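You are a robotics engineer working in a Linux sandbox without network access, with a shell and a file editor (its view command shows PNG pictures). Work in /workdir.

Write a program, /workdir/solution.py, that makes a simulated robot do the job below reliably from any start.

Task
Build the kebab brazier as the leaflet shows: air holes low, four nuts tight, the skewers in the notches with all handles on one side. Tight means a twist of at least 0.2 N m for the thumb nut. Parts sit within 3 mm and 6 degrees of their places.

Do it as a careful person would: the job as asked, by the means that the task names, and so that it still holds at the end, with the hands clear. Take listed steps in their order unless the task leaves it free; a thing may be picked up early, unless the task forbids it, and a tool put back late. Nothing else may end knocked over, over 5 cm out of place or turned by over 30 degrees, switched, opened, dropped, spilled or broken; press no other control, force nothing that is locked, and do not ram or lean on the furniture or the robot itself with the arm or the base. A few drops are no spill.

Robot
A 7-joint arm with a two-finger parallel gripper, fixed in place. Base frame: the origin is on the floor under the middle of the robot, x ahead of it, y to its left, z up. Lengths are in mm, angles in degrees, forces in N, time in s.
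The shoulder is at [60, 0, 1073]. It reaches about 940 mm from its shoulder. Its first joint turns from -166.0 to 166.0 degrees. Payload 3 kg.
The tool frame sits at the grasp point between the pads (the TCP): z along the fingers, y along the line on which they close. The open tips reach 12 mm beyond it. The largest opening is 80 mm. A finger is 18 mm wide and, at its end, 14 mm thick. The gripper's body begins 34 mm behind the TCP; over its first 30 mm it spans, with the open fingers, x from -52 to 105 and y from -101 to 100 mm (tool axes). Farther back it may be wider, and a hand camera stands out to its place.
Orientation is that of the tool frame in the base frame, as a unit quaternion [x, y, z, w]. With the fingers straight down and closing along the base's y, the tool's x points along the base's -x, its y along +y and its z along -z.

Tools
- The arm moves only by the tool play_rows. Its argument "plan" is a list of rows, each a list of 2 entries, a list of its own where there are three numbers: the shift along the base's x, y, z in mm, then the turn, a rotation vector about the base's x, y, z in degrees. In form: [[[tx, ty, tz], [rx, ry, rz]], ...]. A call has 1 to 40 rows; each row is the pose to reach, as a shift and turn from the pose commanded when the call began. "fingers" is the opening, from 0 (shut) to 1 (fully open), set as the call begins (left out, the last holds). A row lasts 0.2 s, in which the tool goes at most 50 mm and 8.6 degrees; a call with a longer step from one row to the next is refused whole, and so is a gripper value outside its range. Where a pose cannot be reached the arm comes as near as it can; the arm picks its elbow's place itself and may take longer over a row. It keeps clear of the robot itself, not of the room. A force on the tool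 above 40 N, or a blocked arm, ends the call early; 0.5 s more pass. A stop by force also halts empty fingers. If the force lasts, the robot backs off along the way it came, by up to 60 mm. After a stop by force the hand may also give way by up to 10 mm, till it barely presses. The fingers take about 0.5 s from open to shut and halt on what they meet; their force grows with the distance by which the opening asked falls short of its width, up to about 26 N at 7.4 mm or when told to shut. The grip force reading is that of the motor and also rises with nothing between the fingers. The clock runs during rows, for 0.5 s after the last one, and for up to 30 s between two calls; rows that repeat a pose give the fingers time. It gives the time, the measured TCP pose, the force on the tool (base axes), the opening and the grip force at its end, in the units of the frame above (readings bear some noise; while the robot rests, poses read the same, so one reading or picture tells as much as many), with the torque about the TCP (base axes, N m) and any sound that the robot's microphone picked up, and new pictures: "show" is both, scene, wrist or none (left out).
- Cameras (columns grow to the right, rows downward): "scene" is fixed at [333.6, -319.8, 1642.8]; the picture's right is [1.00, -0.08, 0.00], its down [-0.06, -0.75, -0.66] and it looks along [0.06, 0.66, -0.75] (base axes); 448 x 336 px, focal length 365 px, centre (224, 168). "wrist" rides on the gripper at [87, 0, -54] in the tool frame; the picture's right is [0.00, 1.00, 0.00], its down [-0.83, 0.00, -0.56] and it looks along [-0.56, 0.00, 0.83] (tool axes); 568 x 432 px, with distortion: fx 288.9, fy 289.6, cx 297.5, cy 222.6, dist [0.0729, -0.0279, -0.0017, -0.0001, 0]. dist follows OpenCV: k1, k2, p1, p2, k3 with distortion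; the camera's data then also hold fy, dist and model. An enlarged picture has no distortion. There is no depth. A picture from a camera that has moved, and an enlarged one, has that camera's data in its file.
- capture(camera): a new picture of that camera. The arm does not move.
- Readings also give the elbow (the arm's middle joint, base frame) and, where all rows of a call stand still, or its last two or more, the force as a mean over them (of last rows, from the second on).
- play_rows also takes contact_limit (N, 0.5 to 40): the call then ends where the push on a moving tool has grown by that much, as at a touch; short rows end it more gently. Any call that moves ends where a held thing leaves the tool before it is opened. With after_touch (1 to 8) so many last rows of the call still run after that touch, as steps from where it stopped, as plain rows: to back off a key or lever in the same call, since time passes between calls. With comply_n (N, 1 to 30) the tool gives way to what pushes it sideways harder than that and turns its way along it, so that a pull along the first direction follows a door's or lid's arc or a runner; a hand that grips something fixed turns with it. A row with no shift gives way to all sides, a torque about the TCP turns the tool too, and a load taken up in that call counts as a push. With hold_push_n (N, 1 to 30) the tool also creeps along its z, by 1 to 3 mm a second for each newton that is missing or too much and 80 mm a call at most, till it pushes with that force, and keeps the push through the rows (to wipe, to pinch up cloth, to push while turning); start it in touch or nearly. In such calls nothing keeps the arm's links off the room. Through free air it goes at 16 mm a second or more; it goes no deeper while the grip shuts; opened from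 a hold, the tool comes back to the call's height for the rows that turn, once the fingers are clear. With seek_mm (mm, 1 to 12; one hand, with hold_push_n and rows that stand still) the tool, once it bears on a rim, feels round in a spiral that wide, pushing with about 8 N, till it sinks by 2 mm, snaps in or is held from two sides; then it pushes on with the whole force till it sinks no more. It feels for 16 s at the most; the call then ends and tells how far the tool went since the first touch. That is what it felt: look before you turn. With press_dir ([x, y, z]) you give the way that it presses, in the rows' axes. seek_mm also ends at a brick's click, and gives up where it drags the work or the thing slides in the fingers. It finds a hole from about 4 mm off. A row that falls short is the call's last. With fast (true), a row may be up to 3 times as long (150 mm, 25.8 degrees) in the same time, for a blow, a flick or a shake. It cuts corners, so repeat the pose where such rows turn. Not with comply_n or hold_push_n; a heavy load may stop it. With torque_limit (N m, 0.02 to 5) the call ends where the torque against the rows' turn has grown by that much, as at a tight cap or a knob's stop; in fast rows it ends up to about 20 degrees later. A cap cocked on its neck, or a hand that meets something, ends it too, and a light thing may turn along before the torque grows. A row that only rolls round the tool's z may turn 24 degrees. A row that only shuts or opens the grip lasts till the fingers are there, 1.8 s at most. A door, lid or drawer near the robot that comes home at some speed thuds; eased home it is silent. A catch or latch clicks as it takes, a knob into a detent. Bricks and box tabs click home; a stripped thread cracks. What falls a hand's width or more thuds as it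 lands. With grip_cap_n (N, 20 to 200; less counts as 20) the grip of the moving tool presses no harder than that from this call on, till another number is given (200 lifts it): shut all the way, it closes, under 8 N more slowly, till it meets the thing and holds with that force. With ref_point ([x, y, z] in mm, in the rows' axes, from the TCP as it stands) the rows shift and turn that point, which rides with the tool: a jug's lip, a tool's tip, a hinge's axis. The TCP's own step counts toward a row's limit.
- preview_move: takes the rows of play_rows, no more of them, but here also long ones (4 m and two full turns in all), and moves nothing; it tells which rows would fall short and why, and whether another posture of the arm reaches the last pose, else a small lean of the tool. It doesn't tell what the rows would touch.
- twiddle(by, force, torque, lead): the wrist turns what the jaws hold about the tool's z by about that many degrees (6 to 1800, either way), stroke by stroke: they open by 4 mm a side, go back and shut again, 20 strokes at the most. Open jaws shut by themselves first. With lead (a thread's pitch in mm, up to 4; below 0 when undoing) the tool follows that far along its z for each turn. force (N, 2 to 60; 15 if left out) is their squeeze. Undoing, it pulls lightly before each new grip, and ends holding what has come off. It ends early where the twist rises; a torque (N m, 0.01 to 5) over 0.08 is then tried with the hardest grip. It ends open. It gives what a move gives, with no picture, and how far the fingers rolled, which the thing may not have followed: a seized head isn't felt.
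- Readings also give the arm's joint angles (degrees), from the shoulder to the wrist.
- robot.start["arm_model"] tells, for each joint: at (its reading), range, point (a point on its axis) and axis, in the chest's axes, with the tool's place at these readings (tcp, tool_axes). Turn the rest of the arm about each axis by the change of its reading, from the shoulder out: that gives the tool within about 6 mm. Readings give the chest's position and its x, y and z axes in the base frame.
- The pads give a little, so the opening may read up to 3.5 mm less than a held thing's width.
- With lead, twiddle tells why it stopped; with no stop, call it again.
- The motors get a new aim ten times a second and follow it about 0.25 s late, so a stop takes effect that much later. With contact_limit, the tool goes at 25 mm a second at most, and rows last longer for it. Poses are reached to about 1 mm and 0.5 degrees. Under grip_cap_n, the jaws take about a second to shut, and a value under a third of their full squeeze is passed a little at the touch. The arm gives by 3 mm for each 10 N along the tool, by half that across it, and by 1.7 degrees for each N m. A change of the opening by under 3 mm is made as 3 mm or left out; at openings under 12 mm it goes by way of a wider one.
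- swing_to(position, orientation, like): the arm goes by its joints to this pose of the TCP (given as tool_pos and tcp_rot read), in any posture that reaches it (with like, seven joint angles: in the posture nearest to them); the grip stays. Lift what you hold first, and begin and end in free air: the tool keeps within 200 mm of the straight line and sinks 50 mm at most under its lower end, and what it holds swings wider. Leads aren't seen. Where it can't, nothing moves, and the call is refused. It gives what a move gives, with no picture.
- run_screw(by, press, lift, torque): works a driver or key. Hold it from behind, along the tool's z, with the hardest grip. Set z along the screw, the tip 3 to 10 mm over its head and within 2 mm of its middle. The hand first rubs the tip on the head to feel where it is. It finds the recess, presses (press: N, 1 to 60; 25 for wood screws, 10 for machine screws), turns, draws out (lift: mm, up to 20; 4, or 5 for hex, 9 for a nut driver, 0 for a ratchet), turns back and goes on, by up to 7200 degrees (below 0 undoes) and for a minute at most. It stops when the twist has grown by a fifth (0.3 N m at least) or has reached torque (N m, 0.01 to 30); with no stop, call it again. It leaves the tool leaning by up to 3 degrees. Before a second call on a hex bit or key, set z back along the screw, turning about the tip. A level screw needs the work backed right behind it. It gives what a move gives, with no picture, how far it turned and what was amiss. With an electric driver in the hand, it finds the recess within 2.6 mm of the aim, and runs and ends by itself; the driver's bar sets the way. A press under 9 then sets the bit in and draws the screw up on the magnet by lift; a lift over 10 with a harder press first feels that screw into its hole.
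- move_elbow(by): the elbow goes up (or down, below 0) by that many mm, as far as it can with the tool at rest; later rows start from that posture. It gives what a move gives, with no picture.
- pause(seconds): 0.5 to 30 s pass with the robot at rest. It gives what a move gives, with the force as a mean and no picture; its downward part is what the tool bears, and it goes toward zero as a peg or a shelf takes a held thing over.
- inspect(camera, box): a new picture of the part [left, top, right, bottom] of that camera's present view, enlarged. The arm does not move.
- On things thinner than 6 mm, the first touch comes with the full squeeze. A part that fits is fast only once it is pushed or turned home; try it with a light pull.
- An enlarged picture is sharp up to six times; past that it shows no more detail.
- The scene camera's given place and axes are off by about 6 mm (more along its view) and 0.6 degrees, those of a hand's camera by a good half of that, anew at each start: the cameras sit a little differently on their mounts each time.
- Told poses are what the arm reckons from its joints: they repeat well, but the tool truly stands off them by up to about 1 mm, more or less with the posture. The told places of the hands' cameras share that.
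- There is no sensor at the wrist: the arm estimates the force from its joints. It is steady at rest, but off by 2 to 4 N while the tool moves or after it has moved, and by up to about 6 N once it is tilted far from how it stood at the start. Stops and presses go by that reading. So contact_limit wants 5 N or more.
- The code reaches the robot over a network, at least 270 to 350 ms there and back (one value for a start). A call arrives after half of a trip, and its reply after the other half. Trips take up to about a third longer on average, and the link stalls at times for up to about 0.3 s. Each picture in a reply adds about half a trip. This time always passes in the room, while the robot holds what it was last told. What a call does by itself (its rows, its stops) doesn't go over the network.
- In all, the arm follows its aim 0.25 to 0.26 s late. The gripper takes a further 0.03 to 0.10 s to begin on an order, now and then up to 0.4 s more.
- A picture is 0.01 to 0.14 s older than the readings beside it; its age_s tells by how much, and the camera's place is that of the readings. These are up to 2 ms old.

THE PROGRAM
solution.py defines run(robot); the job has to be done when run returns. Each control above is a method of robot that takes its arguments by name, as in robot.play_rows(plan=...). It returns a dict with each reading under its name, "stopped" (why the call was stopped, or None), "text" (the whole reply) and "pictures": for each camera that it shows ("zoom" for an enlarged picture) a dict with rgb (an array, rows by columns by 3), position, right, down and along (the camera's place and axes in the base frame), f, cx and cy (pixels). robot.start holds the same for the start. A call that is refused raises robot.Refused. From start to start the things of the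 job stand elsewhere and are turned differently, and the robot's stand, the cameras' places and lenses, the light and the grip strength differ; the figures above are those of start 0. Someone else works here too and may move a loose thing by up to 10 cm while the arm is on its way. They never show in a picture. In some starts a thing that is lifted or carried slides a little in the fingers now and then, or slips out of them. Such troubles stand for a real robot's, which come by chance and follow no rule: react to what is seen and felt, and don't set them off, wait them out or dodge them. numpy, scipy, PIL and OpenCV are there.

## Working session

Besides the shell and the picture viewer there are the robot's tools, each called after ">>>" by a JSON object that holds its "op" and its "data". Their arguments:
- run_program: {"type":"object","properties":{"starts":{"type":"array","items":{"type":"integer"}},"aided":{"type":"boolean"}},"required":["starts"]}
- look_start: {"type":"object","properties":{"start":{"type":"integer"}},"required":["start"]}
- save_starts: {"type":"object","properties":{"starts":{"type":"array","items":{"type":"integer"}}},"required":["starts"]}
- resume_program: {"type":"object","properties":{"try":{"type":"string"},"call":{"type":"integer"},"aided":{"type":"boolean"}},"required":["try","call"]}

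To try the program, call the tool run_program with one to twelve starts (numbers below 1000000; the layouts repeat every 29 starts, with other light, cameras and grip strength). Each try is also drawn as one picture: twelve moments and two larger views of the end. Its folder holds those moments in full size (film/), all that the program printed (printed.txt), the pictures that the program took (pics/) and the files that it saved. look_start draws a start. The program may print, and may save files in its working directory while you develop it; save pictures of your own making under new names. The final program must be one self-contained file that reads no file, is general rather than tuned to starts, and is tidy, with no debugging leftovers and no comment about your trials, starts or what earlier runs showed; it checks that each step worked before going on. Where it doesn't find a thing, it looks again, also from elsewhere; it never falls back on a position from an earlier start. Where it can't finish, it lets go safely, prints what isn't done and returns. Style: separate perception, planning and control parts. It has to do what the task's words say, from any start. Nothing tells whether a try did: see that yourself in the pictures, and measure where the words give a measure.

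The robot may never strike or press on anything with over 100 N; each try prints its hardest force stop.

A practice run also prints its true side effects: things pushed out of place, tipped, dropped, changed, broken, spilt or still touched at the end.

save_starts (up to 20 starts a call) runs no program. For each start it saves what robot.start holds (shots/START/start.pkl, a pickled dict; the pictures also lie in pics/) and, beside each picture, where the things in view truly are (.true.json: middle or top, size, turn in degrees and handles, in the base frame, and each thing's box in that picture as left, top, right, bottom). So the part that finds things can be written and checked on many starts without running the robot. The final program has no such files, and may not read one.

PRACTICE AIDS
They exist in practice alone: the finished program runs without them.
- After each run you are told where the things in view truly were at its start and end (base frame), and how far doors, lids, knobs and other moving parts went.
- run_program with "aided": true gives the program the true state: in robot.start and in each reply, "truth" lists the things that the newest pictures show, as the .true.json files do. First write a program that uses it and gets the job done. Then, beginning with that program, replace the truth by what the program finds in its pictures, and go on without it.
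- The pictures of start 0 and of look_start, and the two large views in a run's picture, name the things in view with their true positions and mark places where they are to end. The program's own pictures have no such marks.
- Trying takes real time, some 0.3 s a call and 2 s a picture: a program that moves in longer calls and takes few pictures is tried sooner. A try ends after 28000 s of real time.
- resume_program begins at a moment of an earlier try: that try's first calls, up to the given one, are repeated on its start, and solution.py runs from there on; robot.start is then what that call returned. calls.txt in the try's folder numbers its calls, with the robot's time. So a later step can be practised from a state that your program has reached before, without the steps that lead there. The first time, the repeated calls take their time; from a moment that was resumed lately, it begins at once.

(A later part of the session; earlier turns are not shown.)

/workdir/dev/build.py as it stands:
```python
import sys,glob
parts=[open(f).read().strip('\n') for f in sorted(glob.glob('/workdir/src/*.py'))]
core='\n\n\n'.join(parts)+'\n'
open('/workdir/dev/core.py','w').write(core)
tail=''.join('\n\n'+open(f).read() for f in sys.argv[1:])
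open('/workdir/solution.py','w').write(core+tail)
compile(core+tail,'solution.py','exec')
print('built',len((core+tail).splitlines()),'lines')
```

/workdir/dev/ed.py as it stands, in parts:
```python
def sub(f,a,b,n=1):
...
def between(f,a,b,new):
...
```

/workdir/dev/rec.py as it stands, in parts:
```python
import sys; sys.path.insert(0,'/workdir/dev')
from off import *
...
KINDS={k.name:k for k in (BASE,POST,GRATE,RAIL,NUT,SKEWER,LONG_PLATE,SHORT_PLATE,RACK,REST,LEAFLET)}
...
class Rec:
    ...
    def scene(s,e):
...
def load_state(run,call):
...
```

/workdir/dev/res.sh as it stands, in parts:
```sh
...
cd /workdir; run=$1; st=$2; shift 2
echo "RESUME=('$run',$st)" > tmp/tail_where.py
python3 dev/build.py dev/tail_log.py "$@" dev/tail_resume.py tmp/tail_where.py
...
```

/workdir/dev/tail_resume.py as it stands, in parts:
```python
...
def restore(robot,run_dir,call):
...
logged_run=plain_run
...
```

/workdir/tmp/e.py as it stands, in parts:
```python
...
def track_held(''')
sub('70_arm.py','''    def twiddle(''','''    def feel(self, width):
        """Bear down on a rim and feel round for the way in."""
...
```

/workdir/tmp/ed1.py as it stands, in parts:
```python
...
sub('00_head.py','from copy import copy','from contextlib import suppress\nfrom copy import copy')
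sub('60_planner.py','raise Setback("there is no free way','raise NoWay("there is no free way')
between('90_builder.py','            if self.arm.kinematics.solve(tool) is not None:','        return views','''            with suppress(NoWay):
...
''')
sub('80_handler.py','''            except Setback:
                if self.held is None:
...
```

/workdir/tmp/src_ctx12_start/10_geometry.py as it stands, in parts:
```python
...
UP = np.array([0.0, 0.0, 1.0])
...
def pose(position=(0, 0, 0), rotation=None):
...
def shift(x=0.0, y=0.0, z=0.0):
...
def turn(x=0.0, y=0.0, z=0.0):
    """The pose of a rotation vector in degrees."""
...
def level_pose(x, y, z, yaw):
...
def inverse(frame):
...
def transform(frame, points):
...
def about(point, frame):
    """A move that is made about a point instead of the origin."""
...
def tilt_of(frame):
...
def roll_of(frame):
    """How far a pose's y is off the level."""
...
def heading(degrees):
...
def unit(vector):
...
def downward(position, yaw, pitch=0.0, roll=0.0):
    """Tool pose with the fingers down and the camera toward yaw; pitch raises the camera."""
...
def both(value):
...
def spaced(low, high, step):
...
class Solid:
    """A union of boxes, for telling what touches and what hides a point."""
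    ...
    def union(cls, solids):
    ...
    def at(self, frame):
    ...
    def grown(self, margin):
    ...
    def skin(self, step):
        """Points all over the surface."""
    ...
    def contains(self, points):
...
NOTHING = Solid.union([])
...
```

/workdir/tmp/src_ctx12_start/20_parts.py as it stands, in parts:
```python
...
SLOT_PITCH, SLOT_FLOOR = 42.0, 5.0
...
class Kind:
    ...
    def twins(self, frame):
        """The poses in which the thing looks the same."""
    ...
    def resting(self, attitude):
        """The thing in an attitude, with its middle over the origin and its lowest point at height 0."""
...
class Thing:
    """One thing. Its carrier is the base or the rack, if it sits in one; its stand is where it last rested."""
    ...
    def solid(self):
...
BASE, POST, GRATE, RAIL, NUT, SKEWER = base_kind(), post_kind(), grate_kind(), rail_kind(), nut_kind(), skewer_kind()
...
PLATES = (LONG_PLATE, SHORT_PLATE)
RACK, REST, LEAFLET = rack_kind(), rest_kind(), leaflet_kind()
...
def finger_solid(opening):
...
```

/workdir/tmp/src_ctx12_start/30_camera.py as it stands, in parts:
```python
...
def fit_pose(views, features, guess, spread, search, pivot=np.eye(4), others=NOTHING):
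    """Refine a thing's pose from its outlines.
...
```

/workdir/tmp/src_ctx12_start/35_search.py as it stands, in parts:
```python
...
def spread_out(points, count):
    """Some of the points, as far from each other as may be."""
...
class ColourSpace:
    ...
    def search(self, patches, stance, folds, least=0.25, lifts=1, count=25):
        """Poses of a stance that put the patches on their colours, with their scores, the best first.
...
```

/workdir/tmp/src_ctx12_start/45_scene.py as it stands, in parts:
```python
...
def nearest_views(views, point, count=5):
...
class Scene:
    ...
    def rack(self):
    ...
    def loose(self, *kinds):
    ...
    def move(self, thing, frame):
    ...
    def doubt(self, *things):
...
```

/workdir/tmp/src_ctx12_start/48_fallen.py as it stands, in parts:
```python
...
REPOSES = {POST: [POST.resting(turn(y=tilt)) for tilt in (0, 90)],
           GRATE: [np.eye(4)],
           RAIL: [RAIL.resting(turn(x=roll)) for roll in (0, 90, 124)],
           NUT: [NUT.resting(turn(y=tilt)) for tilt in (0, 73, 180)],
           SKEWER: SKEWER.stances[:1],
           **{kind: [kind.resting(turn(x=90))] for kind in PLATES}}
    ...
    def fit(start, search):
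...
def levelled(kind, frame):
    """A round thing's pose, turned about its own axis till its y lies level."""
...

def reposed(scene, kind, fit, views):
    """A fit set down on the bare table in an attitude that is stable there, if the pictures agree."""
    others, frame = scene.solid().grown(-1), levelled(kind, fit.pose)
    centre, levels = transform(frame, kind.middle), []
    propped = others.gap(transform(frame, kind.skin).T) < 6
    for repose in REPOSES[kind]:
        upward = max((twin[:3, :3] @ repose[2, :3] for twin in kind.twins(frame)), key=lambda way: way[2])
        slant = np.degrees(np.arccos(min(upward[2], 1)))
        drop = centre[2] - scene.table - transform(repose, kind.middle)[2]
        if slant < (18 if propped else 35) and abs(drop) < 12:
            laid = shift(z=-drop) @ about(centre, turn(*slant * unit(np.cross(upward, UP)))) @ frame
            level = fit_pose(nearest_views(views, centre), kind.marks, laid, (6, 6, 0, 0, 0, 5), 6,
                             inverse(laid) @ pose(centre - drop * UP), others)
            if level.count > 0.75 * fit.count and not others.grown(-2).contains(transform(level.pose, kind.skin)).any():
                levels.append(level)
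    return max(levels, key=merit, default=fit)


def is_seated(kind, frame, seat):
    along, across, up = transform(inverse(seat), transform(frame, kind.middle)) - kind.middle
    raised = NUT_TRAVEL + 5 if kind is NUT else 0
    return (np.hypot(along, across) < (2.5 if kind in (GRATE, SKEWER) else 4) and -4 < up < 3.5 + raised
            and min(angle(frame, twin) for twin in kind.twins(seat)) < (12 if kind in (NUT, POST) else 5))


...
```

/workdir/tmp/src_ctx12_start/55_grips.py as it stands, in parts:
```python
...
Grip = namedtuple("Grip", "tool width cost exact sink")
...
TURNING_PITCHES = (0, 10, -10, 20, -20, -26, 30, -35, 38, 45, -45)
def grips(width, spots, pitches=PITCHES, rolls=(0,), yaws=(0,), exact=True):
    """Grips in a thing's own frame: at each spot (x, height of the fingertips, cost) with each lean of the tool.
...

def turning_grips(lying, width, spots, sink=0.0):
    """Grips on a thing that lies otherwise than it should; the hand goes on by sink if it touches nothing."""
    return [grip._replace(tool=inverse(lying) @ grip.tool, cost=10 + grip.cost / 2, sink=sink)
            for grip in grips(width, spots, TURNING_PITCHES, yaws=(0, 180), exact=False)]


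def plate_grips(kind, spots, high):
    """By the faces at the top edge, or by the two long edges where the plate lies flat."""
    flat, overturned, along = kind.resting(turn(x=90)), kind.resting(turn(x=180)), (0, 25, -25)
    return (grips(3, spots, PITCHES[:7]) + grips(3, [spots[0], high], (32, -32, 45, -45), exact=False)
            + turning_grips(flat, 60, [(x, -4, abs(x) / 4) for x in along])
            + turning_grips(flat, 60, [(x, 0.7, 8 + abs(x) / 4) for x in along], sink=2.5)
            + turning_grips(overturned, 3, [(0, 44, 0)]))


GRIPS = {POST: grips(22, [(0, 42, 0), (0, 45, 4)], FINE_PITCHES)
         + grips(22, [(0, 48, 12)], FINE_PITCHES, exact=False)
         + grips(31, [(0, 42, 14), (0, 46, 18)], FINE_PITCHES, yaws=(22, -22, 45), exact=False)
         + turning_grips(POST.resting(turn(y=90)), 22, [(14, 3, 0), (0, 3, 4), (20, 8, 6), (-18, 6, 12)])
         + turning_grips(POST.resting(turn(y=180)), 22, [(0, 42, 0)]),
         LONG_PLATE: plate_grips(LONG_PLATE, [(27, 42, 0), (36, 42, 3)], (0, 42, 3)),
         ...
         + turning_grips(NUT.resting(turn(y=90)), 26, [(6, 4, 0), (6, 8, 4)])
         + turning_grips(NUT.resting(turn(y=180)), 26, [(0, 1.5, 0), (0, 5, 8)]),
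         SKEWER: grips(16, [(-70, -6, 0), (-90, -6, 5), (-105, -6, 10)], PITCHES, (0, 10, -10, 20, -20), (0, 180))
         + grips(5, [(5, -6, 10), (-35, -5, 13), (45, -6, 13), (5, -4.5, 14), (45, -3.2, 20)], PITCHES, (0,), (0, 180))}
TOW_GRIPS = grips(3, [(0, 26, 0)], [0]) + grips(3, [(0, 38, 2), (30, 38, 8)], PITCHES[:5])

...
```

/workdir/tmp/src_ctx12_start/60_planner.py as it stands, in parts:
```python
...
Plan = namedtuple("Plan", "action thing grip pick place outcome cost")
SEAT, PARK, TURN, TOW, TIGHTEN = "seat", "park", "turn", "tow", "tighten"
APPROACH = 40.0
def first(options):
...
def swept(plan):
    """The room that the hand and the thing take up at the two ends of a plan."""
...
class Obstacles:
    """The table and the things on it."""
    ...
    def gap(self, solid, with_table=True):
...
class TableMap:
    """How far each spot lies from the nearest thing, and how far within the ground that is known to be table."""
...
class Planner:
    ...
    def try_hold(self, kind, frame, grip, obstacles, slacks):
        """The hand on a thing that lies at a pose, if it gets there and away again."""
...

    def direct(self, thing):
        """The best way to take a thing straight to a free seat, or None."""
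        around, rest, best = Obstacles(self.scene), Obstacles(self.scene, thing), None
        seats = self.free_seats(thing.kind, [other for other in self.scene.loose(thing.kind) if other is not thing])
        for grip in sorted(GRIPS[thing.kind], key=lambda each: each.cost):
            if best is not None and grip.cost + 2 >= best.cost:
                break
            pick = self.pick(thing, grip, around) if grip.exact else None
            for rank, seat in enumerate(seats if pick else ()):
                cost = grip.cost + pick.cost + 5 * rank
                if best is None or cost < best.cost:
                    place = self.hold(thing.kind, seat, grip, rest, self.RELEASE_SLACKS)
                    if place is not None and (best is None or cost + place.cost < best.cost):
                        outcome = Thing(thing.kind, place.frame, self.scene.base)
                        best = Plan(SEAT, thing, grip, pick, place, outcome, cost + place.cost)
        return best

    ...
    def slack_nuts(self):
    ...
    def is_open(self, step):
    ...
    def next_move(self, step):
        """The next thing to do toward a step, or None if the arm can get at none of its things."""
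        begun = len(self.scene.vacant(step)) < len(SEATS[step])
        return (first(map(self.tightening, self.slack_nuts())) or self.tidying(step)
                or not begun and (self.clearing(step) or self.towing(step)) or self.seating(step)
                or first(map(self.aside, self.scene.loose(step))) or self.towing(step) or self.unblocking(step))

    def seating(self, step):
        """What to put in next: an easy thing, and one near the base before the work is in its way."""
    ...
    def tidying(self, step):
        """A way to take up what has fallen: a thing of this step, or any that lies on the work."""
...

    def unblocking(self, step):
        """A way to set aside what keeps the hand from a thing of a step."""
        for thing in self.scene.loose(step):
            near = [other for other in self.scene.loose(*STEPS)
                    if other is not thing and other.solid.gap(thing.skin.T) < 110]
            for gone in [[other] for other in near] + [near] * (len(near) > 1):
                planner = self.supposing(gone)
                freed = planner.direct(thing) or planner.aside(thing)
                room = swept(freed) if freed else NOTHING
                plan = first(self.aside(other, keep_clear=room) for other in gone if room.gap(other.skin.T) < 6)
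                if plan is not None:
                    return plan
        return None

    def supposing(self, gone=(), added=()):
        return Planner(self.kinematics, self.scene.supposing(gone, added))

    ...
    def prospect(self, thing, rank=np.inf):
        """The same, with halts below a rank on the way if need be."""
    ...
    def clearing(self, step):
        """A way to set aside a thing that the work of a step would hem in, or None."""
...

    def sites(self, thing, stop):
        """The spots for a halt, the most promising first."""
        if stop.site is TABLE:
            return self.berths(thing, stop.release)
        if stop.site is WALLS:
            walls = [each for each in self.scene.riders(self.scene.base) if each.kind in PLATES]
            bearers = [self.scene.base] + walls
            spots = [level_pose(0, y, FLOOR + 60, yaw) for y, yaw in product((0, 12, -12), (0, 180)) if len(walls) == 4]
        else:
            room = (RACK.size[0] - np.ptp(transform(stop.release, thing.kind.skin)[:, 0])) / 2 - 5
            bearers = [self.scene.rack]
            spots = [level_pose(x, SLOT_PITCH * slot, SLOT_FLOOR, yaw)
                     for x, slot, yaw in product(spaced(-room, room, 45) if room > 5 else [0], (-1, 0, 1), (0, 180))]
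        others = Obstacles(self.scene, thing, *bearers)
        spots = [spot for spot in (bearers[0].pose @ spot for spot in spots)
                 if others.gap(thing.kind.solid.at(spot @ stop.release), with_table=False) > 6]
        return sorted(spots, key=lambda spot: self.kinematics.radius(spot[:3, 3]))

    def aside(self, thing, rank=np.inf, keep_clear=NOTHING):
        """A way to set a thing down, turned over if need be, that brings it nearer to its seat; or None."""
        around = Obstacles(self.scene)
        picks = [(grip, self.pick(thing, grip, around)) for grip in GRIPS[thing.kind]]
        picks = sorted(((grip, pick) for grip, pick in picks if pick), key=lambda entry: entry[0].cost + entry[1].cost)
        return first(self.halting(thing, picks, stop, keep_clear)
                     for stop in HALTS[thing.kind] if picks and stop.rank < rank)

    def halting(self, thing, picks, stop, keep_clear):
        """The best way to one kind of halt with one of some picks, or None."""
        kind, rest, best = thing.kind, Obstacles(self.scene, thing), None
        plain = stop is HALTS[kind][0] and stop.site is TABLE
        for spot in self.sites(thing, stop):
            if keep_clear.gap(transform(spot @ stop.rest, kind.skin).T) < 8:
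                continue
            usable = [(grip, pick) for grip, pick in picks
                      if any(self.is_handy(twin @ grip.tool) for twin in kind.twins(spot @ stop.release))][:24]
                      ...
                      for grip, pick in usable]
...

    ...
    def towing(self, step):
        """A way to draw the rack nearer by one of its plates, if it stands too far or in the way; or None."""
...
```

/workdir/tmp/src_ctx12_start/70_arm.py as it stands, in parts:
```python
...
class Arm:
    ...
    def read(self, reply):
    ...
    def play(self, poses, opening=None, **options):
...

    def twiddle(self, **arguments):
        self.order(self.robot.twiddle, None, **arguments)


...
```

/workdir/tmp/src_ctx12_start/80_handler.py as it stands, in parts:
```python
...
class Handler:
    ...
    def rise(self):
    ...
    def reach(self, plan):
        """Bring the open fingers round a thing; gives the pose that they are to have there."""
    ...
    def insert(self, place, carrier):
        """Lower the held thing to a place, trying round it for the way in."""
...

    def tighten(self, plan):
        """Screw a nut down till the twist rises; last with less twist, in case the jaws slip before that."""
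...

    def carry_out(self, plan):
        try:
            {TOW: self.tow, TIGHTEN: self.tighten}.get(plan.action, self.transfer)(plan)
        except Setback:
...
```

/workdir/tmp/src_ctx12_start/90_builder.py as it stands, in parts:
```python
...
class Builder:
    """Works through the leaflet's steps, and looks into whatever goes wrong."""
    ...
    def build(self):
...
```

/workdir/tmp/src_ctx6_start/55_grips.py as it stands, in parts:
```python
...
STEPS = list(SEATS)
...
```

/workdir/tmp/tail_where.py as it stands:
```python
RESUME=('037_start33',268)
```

```bash
cd /workdir && cat > tmp/e1.py <<'E'
import sys; sys.path.insert(0,'dev')
from ed import *
sub('55_grips.py','''def turning_grips(lying, width, spots, sink=0.0):
    """Grips on a thing that lies otherwise than it should; the hand goes on by sink if it touches nothing."""
    return [grip._replace(tool=inverse(lying) @ grip.tool, cost=10 + grip.cost / 2, sink=sink)
            for grip in grips(width, spots, TURNING_PITCHES, yaws=(0, 180), exact=False)]
''','''def turning_grips(lying, width, spots, sink=0.0, yaws=(0, 180)):
    """Grips on a thing that lies otherwise than it should; the hand goes on by sink if it touches nothing."""
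    return [grip._replace(tool=inverse(lying) @ grip.tool, cost=10 + grip.cost / 2, sink=sink)
            for grip in grips(width, spots, TURNING_PITCHES, yaws=yaws, exact=False)]
''')
sub('55_grips.py','''    """By the faces at the top edge, or by the two long edges where the plate lies flat."""''','''    """By the faces at the top edge, just barely where another leans on it, or by its long edges where it lies flat."""''')
sub('55_grips.py','''            + turning_grips(flat, 60, [(x, -4,''','''            + grips(3, [(0, 52.5, 20), (0, 55, 30)], [0], exact=False)
            + turning_grips(flat, 60, [(x, -4,''')
sub('55_grips.py','''         + turning_grips(POST.resting(turn(y=180)),''','''         + turning_grips(POST.resting(turn(y=90)), 62, [(0, 3, 30)], yaws=both(90))
         + turning_grips(POST.resting(turn(y=180)),''')
sub('55_grips.py','''         + turning_grips(NUT.resting(turn(y=180)),''','''         + turning_grips(NUT.resting(turn(y=90)), 26, [(0, 4, 30)], yaws=both(90))
         + turning_grips(NUT.resting(turn(y=180)),''')
sub('55_grips.py','''TOW_GRIPS =''','''RIGHTING_GRIPS = grips(3, [(x, 30, 10 + abs(x) / 4) for x in range(-42, 43, 6)], (0, 13, -13), exact=False)
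TOW_GRIPS =''')
sub('60_planner.py','''SEAT, PARK, TURN, TOW, TIGHTEN = "seat", "park", "turn", "tow", "tighten"''','''SEAT, PARK, TURN, TOW, DRAG, TIGHTEN = "seat", "park", "turn", "tow", "drag", "tighten"''')
sub('60_planner.py','''    def direct(self, thing):''','''    def righting(self, plate):
        """Grips and holds on a leaning plate that stand it up about its lower edge as the jaws close."""
        roll = np.degrees(np.arctan2(plate.pose[2, 1], plate.pose[2, 2]))
        if plate.kind not in PLATES or not 12 < abs(roll) < 75:
            return []
        around, rest, picks = Obstacles(self.scene), Obstacles(self.scene, plate), []
        for grip, way in product(RIGHTING_GRIPS, (0, 12, 24, 34)):
            frame = plate.pose @ turn(x=-np.clip(roll, -way, way))
            slack = min(2 * plate.kind.size[2] * np.sin(np.radians(way)) + 20, 76)
            hold = self.hold(plate.kind, frame, grip, around, [slack])
            closing = Solid.union(finger_solid(opening) for opening in spaced(0, slack, 13))
            if hold is not None and rest.gap(closing.at(hold.tool)) > 2:
                picks.append((grip, hold._replace(cost=hold.cost + way / 6)))
        return picks

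    def direct(self, thing):''')
sub('60_planner.py','''        return (first(map(self.tightening, self.slack_nuts())) or self.tidying(step)
                or not begun and (self.clearing(step) or self.towing(step)) or self.seating(step)
                or first(map(self.aside, self.scene.loose(step))) or self.towing(step) or self.unblocking(step))
''','''        loose = self.scene.loose(step)
        return (first(map(self.tightening, self.slack_nuts())) or self.tidying(step)
                or not begun and (self.clearing(step) or self.towing(step)) or self.seating(step)
                or first(map(self.aside, loose)) or self.towing(step) or first(map(self.unblocking, loose))
                or first(map(self.dragging, loose)))
''')
between('60_planner.py','    def unblocking(self, step):','    def supposing(','''    def unblocking(self, thing):
        """A way to set aside what keeps the hand from a thing."""
        near = [other for other in self.scene.loose(*STEPS) if other is not thing and other.solid.gap(thing.skin.T) < 110]
        for gone in [[other] for other in near] + [near] * (len(near) > 1):
            planner = self.supposing(gone)
            freed = planner.direct(thing) or planner.aside(thing)
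            room = swept(freed) if freed else NOTHING
            plan = first(self.aside(other, keep_clear=room) for other in gone if room.gap(other.skin.T) < 6)
            if plan is not None:
                return plan
        return None

    def presses(self, thing):
        """Grips and holds with the tips of the shut fingers on a thing's middle."""
        around, picks = Obstacles(self.scene), []
        for yaw, pitch in product(range(0, 360, 20), (0, 15, -15, 30, -30, 42)):
            tool = downward(thing.centre + 70 * UP, yaw, pitch)
            tool = pose(tool[:3, 3] - transform(tool, (-9 * np.sign(pitch), 0, 12))) @ tool
            for _ in range(8):
                tool = shift(z=1 - finger_solid(0).at(tool).gap(thing.skin.T)) @ tool
            grip = Grip(inverse(thing.pose) @ tool, 0, abs(pitch) / 5, False, 2.5)
            picks.append((grip, self.try_hold(thing.kind, thing.pose, grip, around, [0])))
        return sorted(((grip, pick) for grip, pick in picks if pick), key=lambda entry: entry[0].cost + entry[1].cost)

    def dragging(self, thing):
        """A way to slide a thing with the fingertips onto open table, where the hand can take it; or None."""
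        chart, rest, picks = TableMap(self.scene, thing), Obstacles(self.scene, thing), self.presses(thing)
        lying = laid_down(self.scene, thing.kind, thing.pose)
        footprint, gliding = spread_out(transform(lying, thing.kind.skin), 30), thing.solid.at(shift(z=5))
        leeway = min(rest.gap(gliding, with_table=False) - 1, 2)
        for length, way in product(range(50, 260, 30), range(0, 360, 15)) if picks else ():
            pulls = [pose(step * heading(way)) for step in spaced(0, length, 12)]
            if (chart.room(transform(pulls[-1], footprint)).min() < 20
                    or any(rest.gap(gliding.at(pull), with_table=False) < leeway for pull in pulls)):
                continue
            outcome = Thing(thing.kind, pulls[-1] @ lying)
            outcome.fallen = True
            for grip, pick in picks if self.supposing([thing], [outcome]).prospect(outcome) < np.inf else ():
                holds = (self.try_hold(thing.kind, pull @ thing.pose, grip, rest, [0]) for pull in pulls[::-2])
                place = next(holds)
                if place and all(holds):
                    return Plan(DRAG, thing, grip, pick, place, outcome, grip.cost + pick.cost)
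        return None

''')
sub('60_planner.py','''    def sites(self, thing, stop):
        """The spots for a halt, the most promising first."""''','''    def sites(self, thing, stop, crowded=False):
        """The spots for a halt, the most promising first. In a crowded rack a plate may stand out over an end."""''')
sub('60_planner.py','''            bearers = [self.scene.rack]
            spots = [level_pose(x, SLOT_PITCH * slot, SLOT_FLOOR, yaw)
                     for x, slot, yaw in product(spaced(-room, room, 45) if room > 5 else [0], (-1, 0, 1), (0, 180))]
''','''            xs = [*(spaced(-room, room, 45) if room > 5 else [0]), *both(RACK.size[0] / 2 - 18) * crowded]
            bearers = [self.scene.rack]
            spots = [level_pose(x, SLOT_PITCH * slot, SLOT_FLOOR, yaw) for x, slot, yaw in product(xs, (-1, 0, 1), (0, 180))]
''')
sub('60_planner.py','''        picks = [(grip, self.pick(thing, grip, around)) for grip in GRIPS[thing.kind]]
''','''        picks = [(grip, self.pick(thing, grip, around)) for grip in GRIPS[thing.kind]] + self.righting(thing)
''')
sub('60_planner.py','''        for spot in self.sites(thing, stop):
            if keep_clear''','''        for spot in self.sites(thing, stop, keep_clear is not NOTHING and not stop.rank):
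            if keep_clear''')
between('48_fallen.py','def reposed(','def is_seated','''def lay_downs(scene, kind, frame):
    """A pose set down on the bare table in each attitude that is stable there, with the slant and drop it takes."""
    frame = levelled(kind, frame)
    centre = transform(frame, kind.middle)
    for repose in REPOSES[kind]:
        upward = max((twin[:3, :3] @ repose[2, :3] for twin in kind.twins(frame)), key=lambda way: way[2])
        slant = np.degrees(np.arccos(min(upward[2], 1)))
        drop = centre[2] - scene.table - transform(repose, kind.middle)[2]
        yield slant, drop, shift(z=-drop) @ about(centre, turn(*slant * unit(np.cross(upward, UP)))) @ frame


def laid_down(scene, kind, frame):
    return min(lay_downs(scene, kind, frame), key=lambda way: way[0])[2]


def reposed(scene, kind, fit, views):
    """A fit set down on the bare table, if the pictures agree."""
    others, levels = scene.solid().grown(-1), []
    propped = others.gap(transform(fit.pose, kind.skin).T) < 6
    for slant, drop, laid in lay_downs(scene, kind, fit.pose):
        if slant < (18 if propped else 35) and abs(drop) < 12:
            centre = transform(laid, kind.middle)
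            level = fit_pose(nearest_views(views, centre), kind.marks, laid, (6, 6, 0, 0, 0, 5), 6,
                             inverse(laid) @ pose(centre), others)
            if level.count > 0.75 * fit.count and not others.grown(-2).contains(transform(level.pose, kind.skin)).any():
                levels.append(level)
    return max(levels, key=merit, default=fit)


''')
sub('70_arm.py','''    def twiddle(self''','''    def rub(self, way):
        """Go a level way with the fingertips pressed on what lies under them."""
        shares = spaced(0, 1, max(8 / np.linalg.norm(way), 1 / (self.MOST_ROWS - 5)))
        self.play([pose(share * way) @ self.aim for share in (0, 0, *shares, 1)], hold_push_n=6, press_dir=[0, 0, -1])
        self.aim = self.pose.copy()

    def twiddle(self''')
sub('80_handler.py','''    def tighten(self, plan):''','''    def drag(self, plan):
        self.reach(plan)
        self.arm.rub((plan.place.tool - plan.pick.tool)[:3, 3])
        plan.thing.pose, plan.thing.fallen = plan.outcome.pose, True
        self.scene.doubt(plan.thing)
        self.rise()

    def tighten(self, plan):''')
sub('80_handler.py','''{TOW: self.tow, TIGHTEN''','''{TOW: self.tow, DRAG: self.drag, TIGHTEN''')
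E
python3 tmp/e1.py && python3 dev/build.py dev/tail_log.py && cat > tmp/u1.py <<'E'
import sys,time; sys.path.insert(0,'/workdir/dev')
from rec import *
def pitch(t): return round(np.degrees(np.arctan2(t[2,0],-t[2,2])))
def show(p,Bi): return p and '%s %s %s->%s t%d w%d x%d z%d p%d r%d o%d c%d'%(p.action,p.thing.kind.name,transform(Bi,p.thing.centre).round(),transform(Bi,p.outcome.centre).round(),tilt_of(p.outcome.pose),p.grip.width,p.grip.tool[0,3],p.grip.tool[2,3],pitch(p.pick.tool),roll_of(p.pick.tool),p.pick.opening,p.cost)
for a in sys.argv[1:]:
    run,n,k=a.split(':'); pl=load_state(run,int(n)); kind=KINDS[k.replace('_',' ')]; sc=pl.scene; Bi=inverse((sc.rack if kind in PLATES else sc.base).pose)
    print(a,[(t.kind.name[:5],*transform(Bi,t.centre).round().astype(int).tolist(),round(tilt_of(t.pose))) for t in sc.loose(*(PLATES if kind in PLATES else [kind]))])
    for _ in range(9):
        if not pl.is_open(kind): break
        t=time.time(); p=pl.next_move(kind); print('   %.1fs'%(time.time()-t),show(p,Bi),flush=True)
        if p is None: break
        if p.action is TIGHTEN: p.thing.tight=True; continue
        if p.action is TOW: sc.move(sc.rack,pose((p.place.tool-p.pick.tool)[:3,3])@sc.rack.pose); continue
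        sc.things.remove(p.thing); sc.things.append(p.outcome)
        if p.outcome.kind is NUT: p.outcome.tight=True
E
grep -h "SETBACK.*can be taken" runs/044_start12[01]/out.txt | sed -n '1p;8p'; python3 tmp/u1.py 044_start125:166:long_plate 044_start127:192:long_plate
```

```text
built 2842 lines
1030 SETBACK #503 no rail can be taken [array([ -61., -134.,    9.])]
 931 SETBACK #509 no nut can be taken [array([  71., -156.,   12.])]
044_start125:166:long_plate [('short', -63, -42, 35, 0), ('short', 64, -42, 35, 1), ('long ', 4, 12, 22, 88)]
   6.2s turn short plate [-63. -42.  35.]->[-96. -42.  35.] t0 w3 x0 z56 p0 r0 o23 c0
   7.2s turn long plate [ 4. 12. 22.]->[ 239. -295.    1.] t90 w60 x0 z30 p20 r0 o80 c98
   4.5s turn long plate [ 239. -295.    1.]->[-39.  -0. 113.] t90 w60 x-25 z30 p-26 r0 o80 c47
   0.1s seat long plate [-39.  -0. 113.]->[328. -80.  48.] t0 w3 x27 z54 p84 r0 o23 c7
044_start127:192:long_plate [('short', -63, -45, 35, 6), ('short', 64, -45, 35, 6), ('long ', 14, -22, 38, 52)]
   0.7s turn long plate [ 14. -22.  38.]->[-0. -0. 35.] t0 w3 x-12 z42 p0 r18 o79 c20
   0.0s seat long plate [-0. -0. 35.]->[ 319. -123.   48.] t0 w3 x27 z54 p0 r0 o23 c0
```

```bash
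cd /workdir && python3 tmp/u1.py 044_start120:503:rail 044_start121:509:nut; cat dev/tail_resume.py; grep -h "SETBACK.*can be taken" runs/043_start1*/out.txt runs/044_start12[489]/out.txt runs/040_start71/out.txt | awk '{k=$4$5$6$7$8$9$10$11$12; if (!(k in c)) print; c[k]=1}' | cut -c1-120
```

```text
044_start120:503:rail [('rail', -61, -134, 9, 0)]
   1.1s drag rail [ -61. -134.    9.]->[-104. -159.    9.] t0 w0 x0 z31 p0 r0 o0 c9
   0.1s park rail [-104. -159.    9.]->[-367. -153.    9.] t0 w6 x-19 z23 p32 r0 o26 c22
   0.0s seat rail [-367. -153.    9.]->[ -0. -55.  89.] t0 w6 x0 z20 p0 r0 o26 c1
044_start121:509:nut [('nut', 71, -156, 12, 73)]
   5.1s drag nut [  71. -156.   12.]->[  23. -169.   12.] t72 w0 x28 z21 p0 r0 o0 c9
   0.7s turn nut [  23. -169.   12.]->[ 332. -156.   13.] t0 w26 x-9 z19 p27 r14 o36 c43
   0.0s seat nut [ 332. -156.   13.]->[115. -55.  99.] t0 w26 x0 z26 p0 r0 o46 c0
import glob,os
def restore(robot,run_dir,call):
    st=pickle.load(open(f'/workdir/runs/{run_dir}/state{call}.pkl','rb')); start=pickle.load(open(f'/workdir/runs/{run_dir}/rec.pkl','rb'))['start']
    robot.start=dict(start,**robot.start); robot.n=G['n']=call
    robot.start['arm_model']=start['arm_model']; robot.start['pictures']=start['pictures']
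    KINDS={k.name:k for k in (BASE,POST,GRATE,RAIL,NUT,SKEWER,LONG_PLATE,SHORT_PLATE,RACK,REST,LEAFLET)}
    def survey(self):
        rows=st['things']+st.get('lost',[]); th=[Thing(KINDS[k],p) for k,p,c in rows]; sc=Scene(th[0].pose); sc.things=th[:len(st['things'])]; sc.lost=th[len(st['things']):]; sc.base=th[0]; sc.ground=st['ground']; sc.table=st['table']
        for t,(k,p,c) in zip(th,rows): t.carrier=c and [u for u in th if u.kind.name==c][0]
        for t,extra in zip(th,st.get('extra',[])): t.__dict__.update(extra)
        self.eye.correction,self.eye.balance,self.eye.mount=st['corr'],st['bal'],st['mount']
        return sc
    Surveyor.survey=survey
    if 'suspect' in st:
        init=Builder.__init__
        def init2(self,robot):
            init(self,robot); k,p,f,j=st['suspect']; t=self.scene.things[j] if j is not None else Thing(KINDS[k],p); t.fallen=f; self.scene.doubt(t)
        Builder.__init__=init2
logged_run=plain_run
def plain_run(robot):
    restore(robot,*RESUME); logged_run(robot)
 761 SETBACK #380 no rail can be taken [array([-18., -16., 142.])]
 325 SETBACK #170 no long plate can be taken [array([-16.,  11.,  20.])]
 533 SETBACK #288 no short plate can be taken [array([-230.,  -13.,   11.])]
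 884 SETBACK #430 no rail can be taken [array([ -73., -453.,  104.])]
 973 SETBACK #472 no rail can be taken [array([-134., -452.,    8.])]
 986 SETBACK #476 no rail can be taken [array([ -68., -449.,   99.])]
1082 SETBACK #517 no rail can be taken [array([ -68., -450.,  112.])]
1253 SETBACK #594 no rail can be taken [array([ -60., -441.,  109.])]
 481 SETBACK #259 no short plate can be taken [array([-61.,   8.,  20.])]
 564 SETBACK #290 no long plate can be taken [array([-55.,  53.,  25.])]
 661 SETBACK #326 no long plate can be taken [array([-55.,  52.,  25.])]
 844 SETBACK #395 no long plate can be taken [array([-294.,   98.,   35.]), array([-300.,   55.,   27.])]
 900 SETBACK #419 no long plate can be taken [array([-294.,   99.,   35.]), array([-301.,   54.,   27.])]
 909 SETBACK #450 no rail can be taken [array([-75., -82., 136.])]
1349 SETBACK #668 no rail can be taken [array([-196.,   18.,   98.])]
 986 SETBACK #419 no long plate can be taken [array([-283.,  112.,   35.]), array([-195.,   27.,   68.])]
1176 SETBACK #484 no long plate can be taken [array([-284.,  112.,   35.]), array([-196.,   27.,   68.])]
2181 SETBACK #1057 no long plate can be taken [array([-264.,   50.,   32.])]
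```

```bash
cd /workdir && cat > dev/multi.py <<'E'
"""usage: multi.py RUN:STATE:lastkind ... [-- tails]; builds one solution that resumes any of them, and prints the call numbers"""
import sys,re,subprocess
args=sys.argv[1:]; tails=[]
if '--' in args: tails=args[args.index('--')+1:]; args=args[:args.index('--')]
cases=[]
for a in args:
    run,st,k=a.split(':'); t=int(re.search(r'(\d+) (?:PLAN|SETBACK) #%s '%st,open(f'/workdir/runs/{run}/out.txt').read()).group(1))
    calls=[l.split() for l in open(f'/workdir/runs/{run}/calls.txt') if l.split() and l.split()[0].isdigit()]
    c=[l for l in calls if abs(float(l[1])-t)<0.7 and int(l[0])<=int(st)][-1]
    print(run,'call',c[0],c[1],c[2]); cases.append((float(c[1]),run,int(st),k.replace('_',' ')))
open('/workdir/tmp/tail_where.py','w').write('CASES=%r\n'%cases+'''
def plain_run(robot):
    _,run_dir,call,last=min(CASES,key=lambda c:abs(c[0]-robot.start['clock']))
    STEPS_ALL=list(STEPS); is_open=Planner.is_open; n=[k.name for k in STEPS].index(last)
    Planner.is_open=lambda pl,step: STEPS_ALL.index(step)<=n and is_open(pl,step)
    Builder.check_work=lambda b: True
    restore(robot,run_dir,call); logged_run(robot)
''')
subprocess.run(['python3','dev/build.py','dev/tail_log.py',*tails,'dev/tail_resume.py','tmp/tail_where.py'],cwd='/workdir')
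E
python3 dev/multi.py 044_start125:166:long_plate 044_start127:192:long_plate 044_start120:503:rail 044_start121:509:nut -- dev/tail_notight.py; cat dev/tail_notight.py; head -3 runs/044_start125/calls.txt
```

```text
built 2879 lines
044_start125 call 166 304.0 s
044_start127 call 192 403.5 s
044_start120 call 502 1030.5 s
044_start121 call 509 930.9 s
def _tighten(self,plan): plan.thing.tight=True
Handler.tighten=_tighten
1 2.6 s swing_to
2 3.9 s pause
3 4.2 s capture
```

>>> {"op": "resume_program", "data": {"try": "044_start125", "call": 166, "aided": true}}

```text
start 125: the program ran to its end; ended at 715 s after 173 calls; force stops 0; side effects: none; picture: runs/045_start125/film.png
truly, at the start (base frame, mm): corner post middle [453.0, 311.0, 771.0], turned 141.0 degrees; corner post middle [604.0, 196.0, 771.0], turned -16.0 degrees; corner post middle [194.0, 417.0, 771.0], turned 29.0 degrees; corner post middle [454.0, 237.0, 771.0], turned 54.0 degrees; long plate middle [419.0, 681.0, 775.0], turned -37.0 degrees; short plate middle [342.0, 686.0, 775.0], turned -37.0 degrees; notched rail middle [220.0, 454.0, 749.0], turned -46.0 degrees; long plate middle [444.0, 715.0, 775.0], turned -37.0 degrees; short plate middle [445.0, 609.0, 775.0], turned -37.0 degrees; notched rail middle [243.0, 527.0, 749.0], turned -38.0 degrees; coal grate middle [321.0, 583.0, 766.0], turned -47.0 degrees; short skewer middle [739.0, 236.0, 764.0], turned -44.0 degrees; short skewer middle [770.0, 206.0, 764.0], turned -44.0 degrees; short skewer middle [802.0, 175.0, 764.0], turned -44.0 degrees; short skewer middle [834.0, 144.0, 764.0], turned -44.0 degrees; short skewer middle [909.0, 83.0, 746.0], turned 139.0 degrees
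truly, at the end (base frame, mm): corner post middle [550.0, 501.0, 789.0], turned -135.0 degrees; corner post middle [713.0, 339.0, 789.0], turned 45.0 degrees; corner post middle [473.0, 423.0, 789.0], turned -135.0 degrees; corner post middle [635.0, 260.0, 789.0], turned 45.0 degrees; long plate middle [555.0, 342.0, 788.0], turned -45.0 degrees; short plate middle [316.0, 706.0, 775.0], turned -37.0 degrees; notched rail middle [220.0, 454.0, 749.0], turned -46.0 degrees; long plate middle [433.0, 321.0, 741.0], turned -32.0 degrees; short plate middle [445.0, 609.0, 775.0], turned -37.0 degrees; notched rail middle [243.0, 527.0, 749.0], turned -38.0 degrees; coal grate middle [321.0, 583.0, 766.0], turned -47.0 degrees; short skewer middle [739.0, 236.0, 764.0], turned -44.0 degrees; short skewer middle [770.0, 206.0, 764.0], turned -44.0 degrees; thumb nut middle [383.0, 433.0, 753.0], turned 130.0 degrees; thumb nut middle [655.0, 560.0, 753.0], turned -139.0 degrees; thumb nut middle [504.0, 192.0, 753.0], turned -135.0 degrees
Not done: no long plate can be taken.
1 long plate(s) not in place
2 short plate(s) not in place
1 grate(s) not in place
2 rail(s) not in place
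4 nut(s) not in place
5 skewer(s) not in place
```

>>> {"op": "resume_program", "data": {"try": "044_start127", "call": 192, "aided": true}}

```text
start 127: the program ran to its end; ended at 557 s after 72 calls; force stops 0; side effects: none; picture: runs/046_start127/film.png
truly, at the start (base frame, mm): corner post middle [409.0, 271.0, 771.0], turned 82.0 degrees; corner post middle [524.0, 171.0, 771.0], turned -107.0 degrees; corner post middle [451.0, 643.0, 771.0], turned 103.0 degrees; corner post middle [678.0, 482.0, 771.0], turned 85.0 degrees; long plate middle [326.0, 748.0, 775.0], turned -24.0 degrees; short plate middle [251.0, 735.0, 775.0], turned -24.0 degrees; notched rail middle [143.0, 533.0, 749.0], turned -47.0 degrees; long plate middle [343.0, 787.0, 775.0], turned -24.0 degrees; short plate middle [368.0, 684.0, 775.0], turned -24.0 degrees; notched rail middle [189.0, 558.0, 749.0], turned -48.0 degrees; coal grate middle [240.0, 615.0, 766.0], turned -45.0 degrees; short skewer middle [698.0, 345.0, 764.0], turned -55.0 degrees; short skewer middle [786.0, 297.0, 764.0], turned 128.0 degrees; short skewer middle [789.0, 85.0, 746.0], turned -58.0 degrees; short skewer middle [774.0, 236.0, 764.0], turned -55.0 degrees; short skewer middle [799.0, 200.0, 764.0], turned -55.0 degrees
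truly, at the end (base frame, mm): corner post middle [565.0, 331.0, 789.0], turned -45.0 degrees; corner post middle [402.0, 494.0, 789.0], turned -45.0 degrees; corner post middle [480.0, 572.0, 789.0], turned 45.0 degrees; corner post middle [643.0, 409.0, 789.0], turned 135.0 degrees; long plate middle [561.0, 491.0, 788.0], turned -45.0 degrees; short plate middle [244.0, 719.0, 775.0], turned -23.0 degrees; notched rail middle [143.0, 533.0, 749.0], turned -47.0 degrees; long plate middle [483.0, 412.0, 788.0], turned -45.0 degrees; short plate middle [362.0, 669.0, 775.0], turned -23.0 degrees; notched rail middle [189.0, 558.0, 749.0], turned -48.0 degrees; coal grate middle [240.0, 615.0, 766.0], turned -45.0 degrees; short skewer middle [698.0, 345.0, 764.0], turned -55.0 degrees; short skewer middle [786.0, 297.0, 764.0], turned 128.0 degrees; short skewer middle [789.0, 85.0, 746.0], turned -58.0 degrees; short skewer middle [774.0, 236.0, 764.0], turned -55.0 degrees; short skewer middle [799.0, 200.0, 764.0], turned -55.0 degrees
```

```bash
cd /workdir; ls -d runs/04[5-9]*; for d in runs/04[5-9]*; do echo == $d; grep -v "chk\|seek" $d/out.txt | cut -c1-150; done
```

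```text
runs/045_start125
runs/046_start127
== runs/045_start125
 326 REVIEW #178 long plate
 326   base #178 80/102 [-0.3 -0.2  0.1]
 326   rack #178 1468/3203 [ 0.3 -0.1 -0. ]
 326   FOUND long plate [-333.  100.   22.] tilt 88 None ERR [-0.5  0.1  0.5] yaw -0.0 tilt 88/90
 326 PLAN #178 turn short plate [-392.   38.    5.] -> [-424.   33.    5.] w3 x0 p0 r0>p0 r0 t0 cost 1 open 23.0 16.0
 345   rack #181 292/433 [-0.4  0.2 -0. ]
 345   see #181 short plate 126/138 [-0.3  0.  -0.6 -0. ] ERR [ 0.3  0.4 -0. ] yaw -0.0 tilt 1/0
 348   rack #183 372/530 [0.5 0.8 0.2]
 348   see #183 short plate 160/190 [ 0.4 -0.   0.1  0. ] ERR [ 0.6  0.1 -0. ] yaw -0.0 tilt 1/0
 354   grasped 2.2
 360   rack #191 356/432 [-0.8  0.2  0. ]
 362   held #193 224/224 [-0.6 -0.3  1.2  0.1  0.4  0.1] ERR [ 0.3  0.3 -1.1] yaw -0.1 tilt 1/0
 370   lower 6 gap -1.0 F [ 1.3 -1.4  3.8] o 2.2 
 394 REVIEW #210 short plate
 394   rack #210 1387/1966 [-1.   0.1  0. ]
 394   FOUND short plate [-425.   32.   35.] tilt 3 rack ERR [ 0.4  0.1 -0.1] yaw -0.1 tilt 3/3
 394 PLAN #210 turn long plate [-337.  130.   21.] -> [ -69. -143.    1.] w60 x0 p20 r0>p20 r0 t90 cost 98 open 75.0 73.0
 416   see #213 long plate 202/257 [-0.2 -0.   0.   0. ] ERR [-0.2  0.7  0.5] yaw -0.0 tilt 88/90
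 419   see #215 long plate 257/335 [0. 0. 0. 0.] ERR [-0.2  0.7  0.5] yaw -0.0 tilt 88/90
 426   grasped 59.5
 438   held #225 225/287 [-0.4  0.   0.1  1.  -0.1  0.3] ERR [ 0.1  0.2 -0.4] yaw -0.5 tilt 91/90
 442   lower 6 gap -0.3 F [ 1.  -3.7 -1.1] o 59.5 stopped in row 6: the force on
 466 REVIEW #242 long plate
 466   base #242 832/972 [ 0.2 -0.2  0. ]
 466   FOUND long plate [ -57. -169.    1.] tilt 90 None ERR [-0.9 -0.5  0.2] yaw 0.5 tilt 90/90
 466   FOUND nut [  70. -196.   13.] tilt 0 None 
 466 PLAN #242 turn long plate [ -69. -141.    1.] -> [-405.   79.  113.] w60 x-25 p-26 r0>p64 r0 t90 cost 51 open 80.0 73.0
 486   see #245 long plate 100/142 [-0.6  0.  -0.  -0. ] ERR [-1.4 -0.3  0.2] yaw 0.4 tilt 90/90
 488   see #247 long plate 225/267 [-0.1  0.  -0.   0. ] ERR [-1.5 -0.1  0.2] yaw 0.4 tilt 90/90
 497   grasped 59.5
 500   STOP play_rows stopped in row 4: the held thing left the tool; the commanded pose is now the measured one [408.3 311.3 822.4]
 500 SETBACK #253 the long plate slipped out [array([ -59., -170.,   69.])]
 520 REVIEW #267 long plate
 520   base #267 843/978 [-0.1  0.2 -0. ]
 520   FOUND long plate [ -71. -156.    1.] tilt 90 None ERR [-0.7 -0.3  0.2] yaw 0.4 tilt 90/90
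 520   FOUND nut [  70. -196.   13.] tilt 0 None 
 520 SETBACK #267 no long plate can be taken [array([ -71., -156.,    1.])]
 552 REVIEW #279 long plate
 552   base #279 858/995 [-0.  -0.1  0. ]
 552   FOUND long plate [ -71. -156.    1.] tilt 90 None ERR [-0.7 -0.4  0.2] yaw 0.4 tilt 90/90
 552   FOUND nut [  70. -196.   13.] tilt 0 None 
 552 SETBACK #279 no long plate can be taken [array([ -71., -156.,    1.])]
 585 REVIEW #291 long plate
 585   base #291 866/996 [-0.  -0.2  0. ]
 585   FOUND long plate [ -71. -156.    1.] tilt 90 None ERR [-0.9 -0.4  0.2] yaw 0.4 tilt 90/90
 585   FOUND nut [  87. -131.   13.] tilt 0 None 
 585   FOUND nut [  70. -196.   13.] tilt 0 None 
 585 SETBACK #291 no long plate can be taken [array([ -71., -156.,    1.])]
 621 REVIEW #303 long plate
 621   base #303 872/1001 [0.1 0.1 0. ]
 621   FOUND long plate [ -71. -156.    1.] tilt 90 None ERR [-0.8 -0.5  0.2] yaw 0.4 tilt 90/90
 621   FOUND nut [  70. -196.   13.] tilt 0 None 
 621 SETBACK #303 no long plate can be taken [array([ -71., -156.,    1.])]
 653 REVIEW #315 long plate
 653   base #315 860/1001 [-0.2  0.  -0. ]
 653   FOUND long plate [ -71. -156.    1.] tilt 90 None ERR [-0.8 -0.4  0.2] yaw 0.4 tilt 90/90
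 653   FOUND nut [  70. -196.   13.] tilt 0 None 
 653 SETBACK #315 no long plate can be taken [array([ -71., -156.,    1.])]
 686 REVIEW #327 long plate
 686   base #327 865/1000 [0.1 0.1 0.1]
 686   FOUND long plate [ -71. -156.    1.] tilt 90 None ERR [-0.9 -0.4  0.2] yaw 0.4 tilt 90/90
 686 SETBACK #327 no long plate can be taken [array([ -71., -156.,    1.])]
 714 REVIEW #339 long plate
 714   base #339 862/999 [ 0.  -0.2 -0. ]
 714   FOUND long plate [ -71. -156.    1.] tilt 90 None ERR [-0.8 -0.5  0.2] yaw 0.4 tilt 90/90
 714   FOUND nut [  88. -131.   13.] tilt 0 None 
 714   FOUND nut [  70. -196.   13.] tilt 0 None 
 714 SETBACK #339 no long plate can be taken [array([ -71., -156.,    1.])]
 714 END cpu 124
== runs/046_start127
 425 REVIEW #205 long plate
 425   base #205 195/269 [-0.2  0.1  0. ]
 425   rack #205 2002/3205 [-0.  -0.2  0. ]
 425   FOUND long plate [-320.   38.   38.] tilt 52 None ERR [-0.3  0.3 -0.2] yaw 0.3 tilt 52/52
 425 PLAN #205 turn long plate [-329.   60.   19.] -> [-341.   53.    5.] w3 x-12 p0 r18>p0 r0 t0 cost 20 open 79 16.0
 440   see #208 long plate 68/81 [ 1.   0.2 -0.   0.1] ERR [-1.2  0.5 -0.2] yaw 0.5 tilt 52/52
 443   see #210 long plate 96/110 [ 0.4  0.1  0.  -0. ] ERR [-1.6  0.5 -0.2] yaw 0.5 tilt 52/52
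 450   grasped 2.4
 457   rack #218 505/572 [0.3 1.6 0.3]
 460   held #220 430/430 [ 0.2 -0.  -6.1 -0.  -4.4  0.1] ERR [-1.8  0.8 11.4] yaw 0.3 tilt 4/0
 469   lower 6 gap 17.1 F [ 1.3 -1.8 -1.8] o 2.4 stopped in row 15: the force o
 472   held #225 414/432 [-0.   0.   2.9  0.   2.2  0. ] ERR [-2.5  1.2  9.1] yaw -0.3 tilt 2/3
 482   lower 6 gap 8.9 F [ 1.1 -0.1 -0.8] o 2.4 stopped in row 17: the force o
 508 REVIEW #242 long plate
 508   base #242 73/95 [ 0.1 -0.4  0. ]
 508   rack #242 2206/3209 [-0.   1.6  0.3]
 508   FOUND long plate [-340.   56.   35.] tilt 0 rack ERR [0.1 0.  0.2] yaw -0.5 tilt 0/0
 508 PLAN #242 seat long plate [-340.   55.    5.] -> [ 0. 55. 18.] w3 x27 p0 r0>p0 r0 t0 cost 0 open 23.0 16.0
 521   rack #245 668/691 [0.8 0.1 0. ]
 521   see #245 long plate 264/282 [1.7 0.  0.  0.2] ERR [ 1.7 -0.6  0.2] yaw -0.3 tilt 0/0
 524   rack #247 726/811 [ 0.8 -0.1  0. ]
 524   see #247 long plate 334/378 [0.6 0.  0.1 0.1] ERR [ 2.2 -0.9  0.2] yaw -0.2 tilt 0/0
 530   grasped 2.1
 539   base #255 171/237 [0.  0.4 0.1]
 539   see #255 post 62/74 [-0.1  0.8  0.  -0.1] ERR [-0.1  0.7  0.2] yaw -0.1 tilt 0/0
 539   see #255 post 20/27 [-0.2  0.9  0.   0.6] ERR [0.2 0.2 0.2] yaw 0.6 tilt 0/0
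 542   held #257 201/201 [-2.4 -0.1  0.7  0.1  0.1 -0. ] ERR [ 0.1 -0.5 -1. ] yaw -0.1 tilt 0/0
 548   lower 6 gap -2.7 F [ 0.2 -0.6 -1.2] o 2.4 
 552   lower 6 gap -0.8 F [ 1.8 -0.1  1.5] o 2.4 
 556   inspect ERR [ -0.5   0.  -52.8] yaw 0.0 tilt 0/0
 556   see #264 long plate 300/300 [-0.  -0.1  0.  -0.1] ERR [ 0.4 -0.1  0.2] yaw -0.1 tilt 0/0
 556 END cpu 23
```

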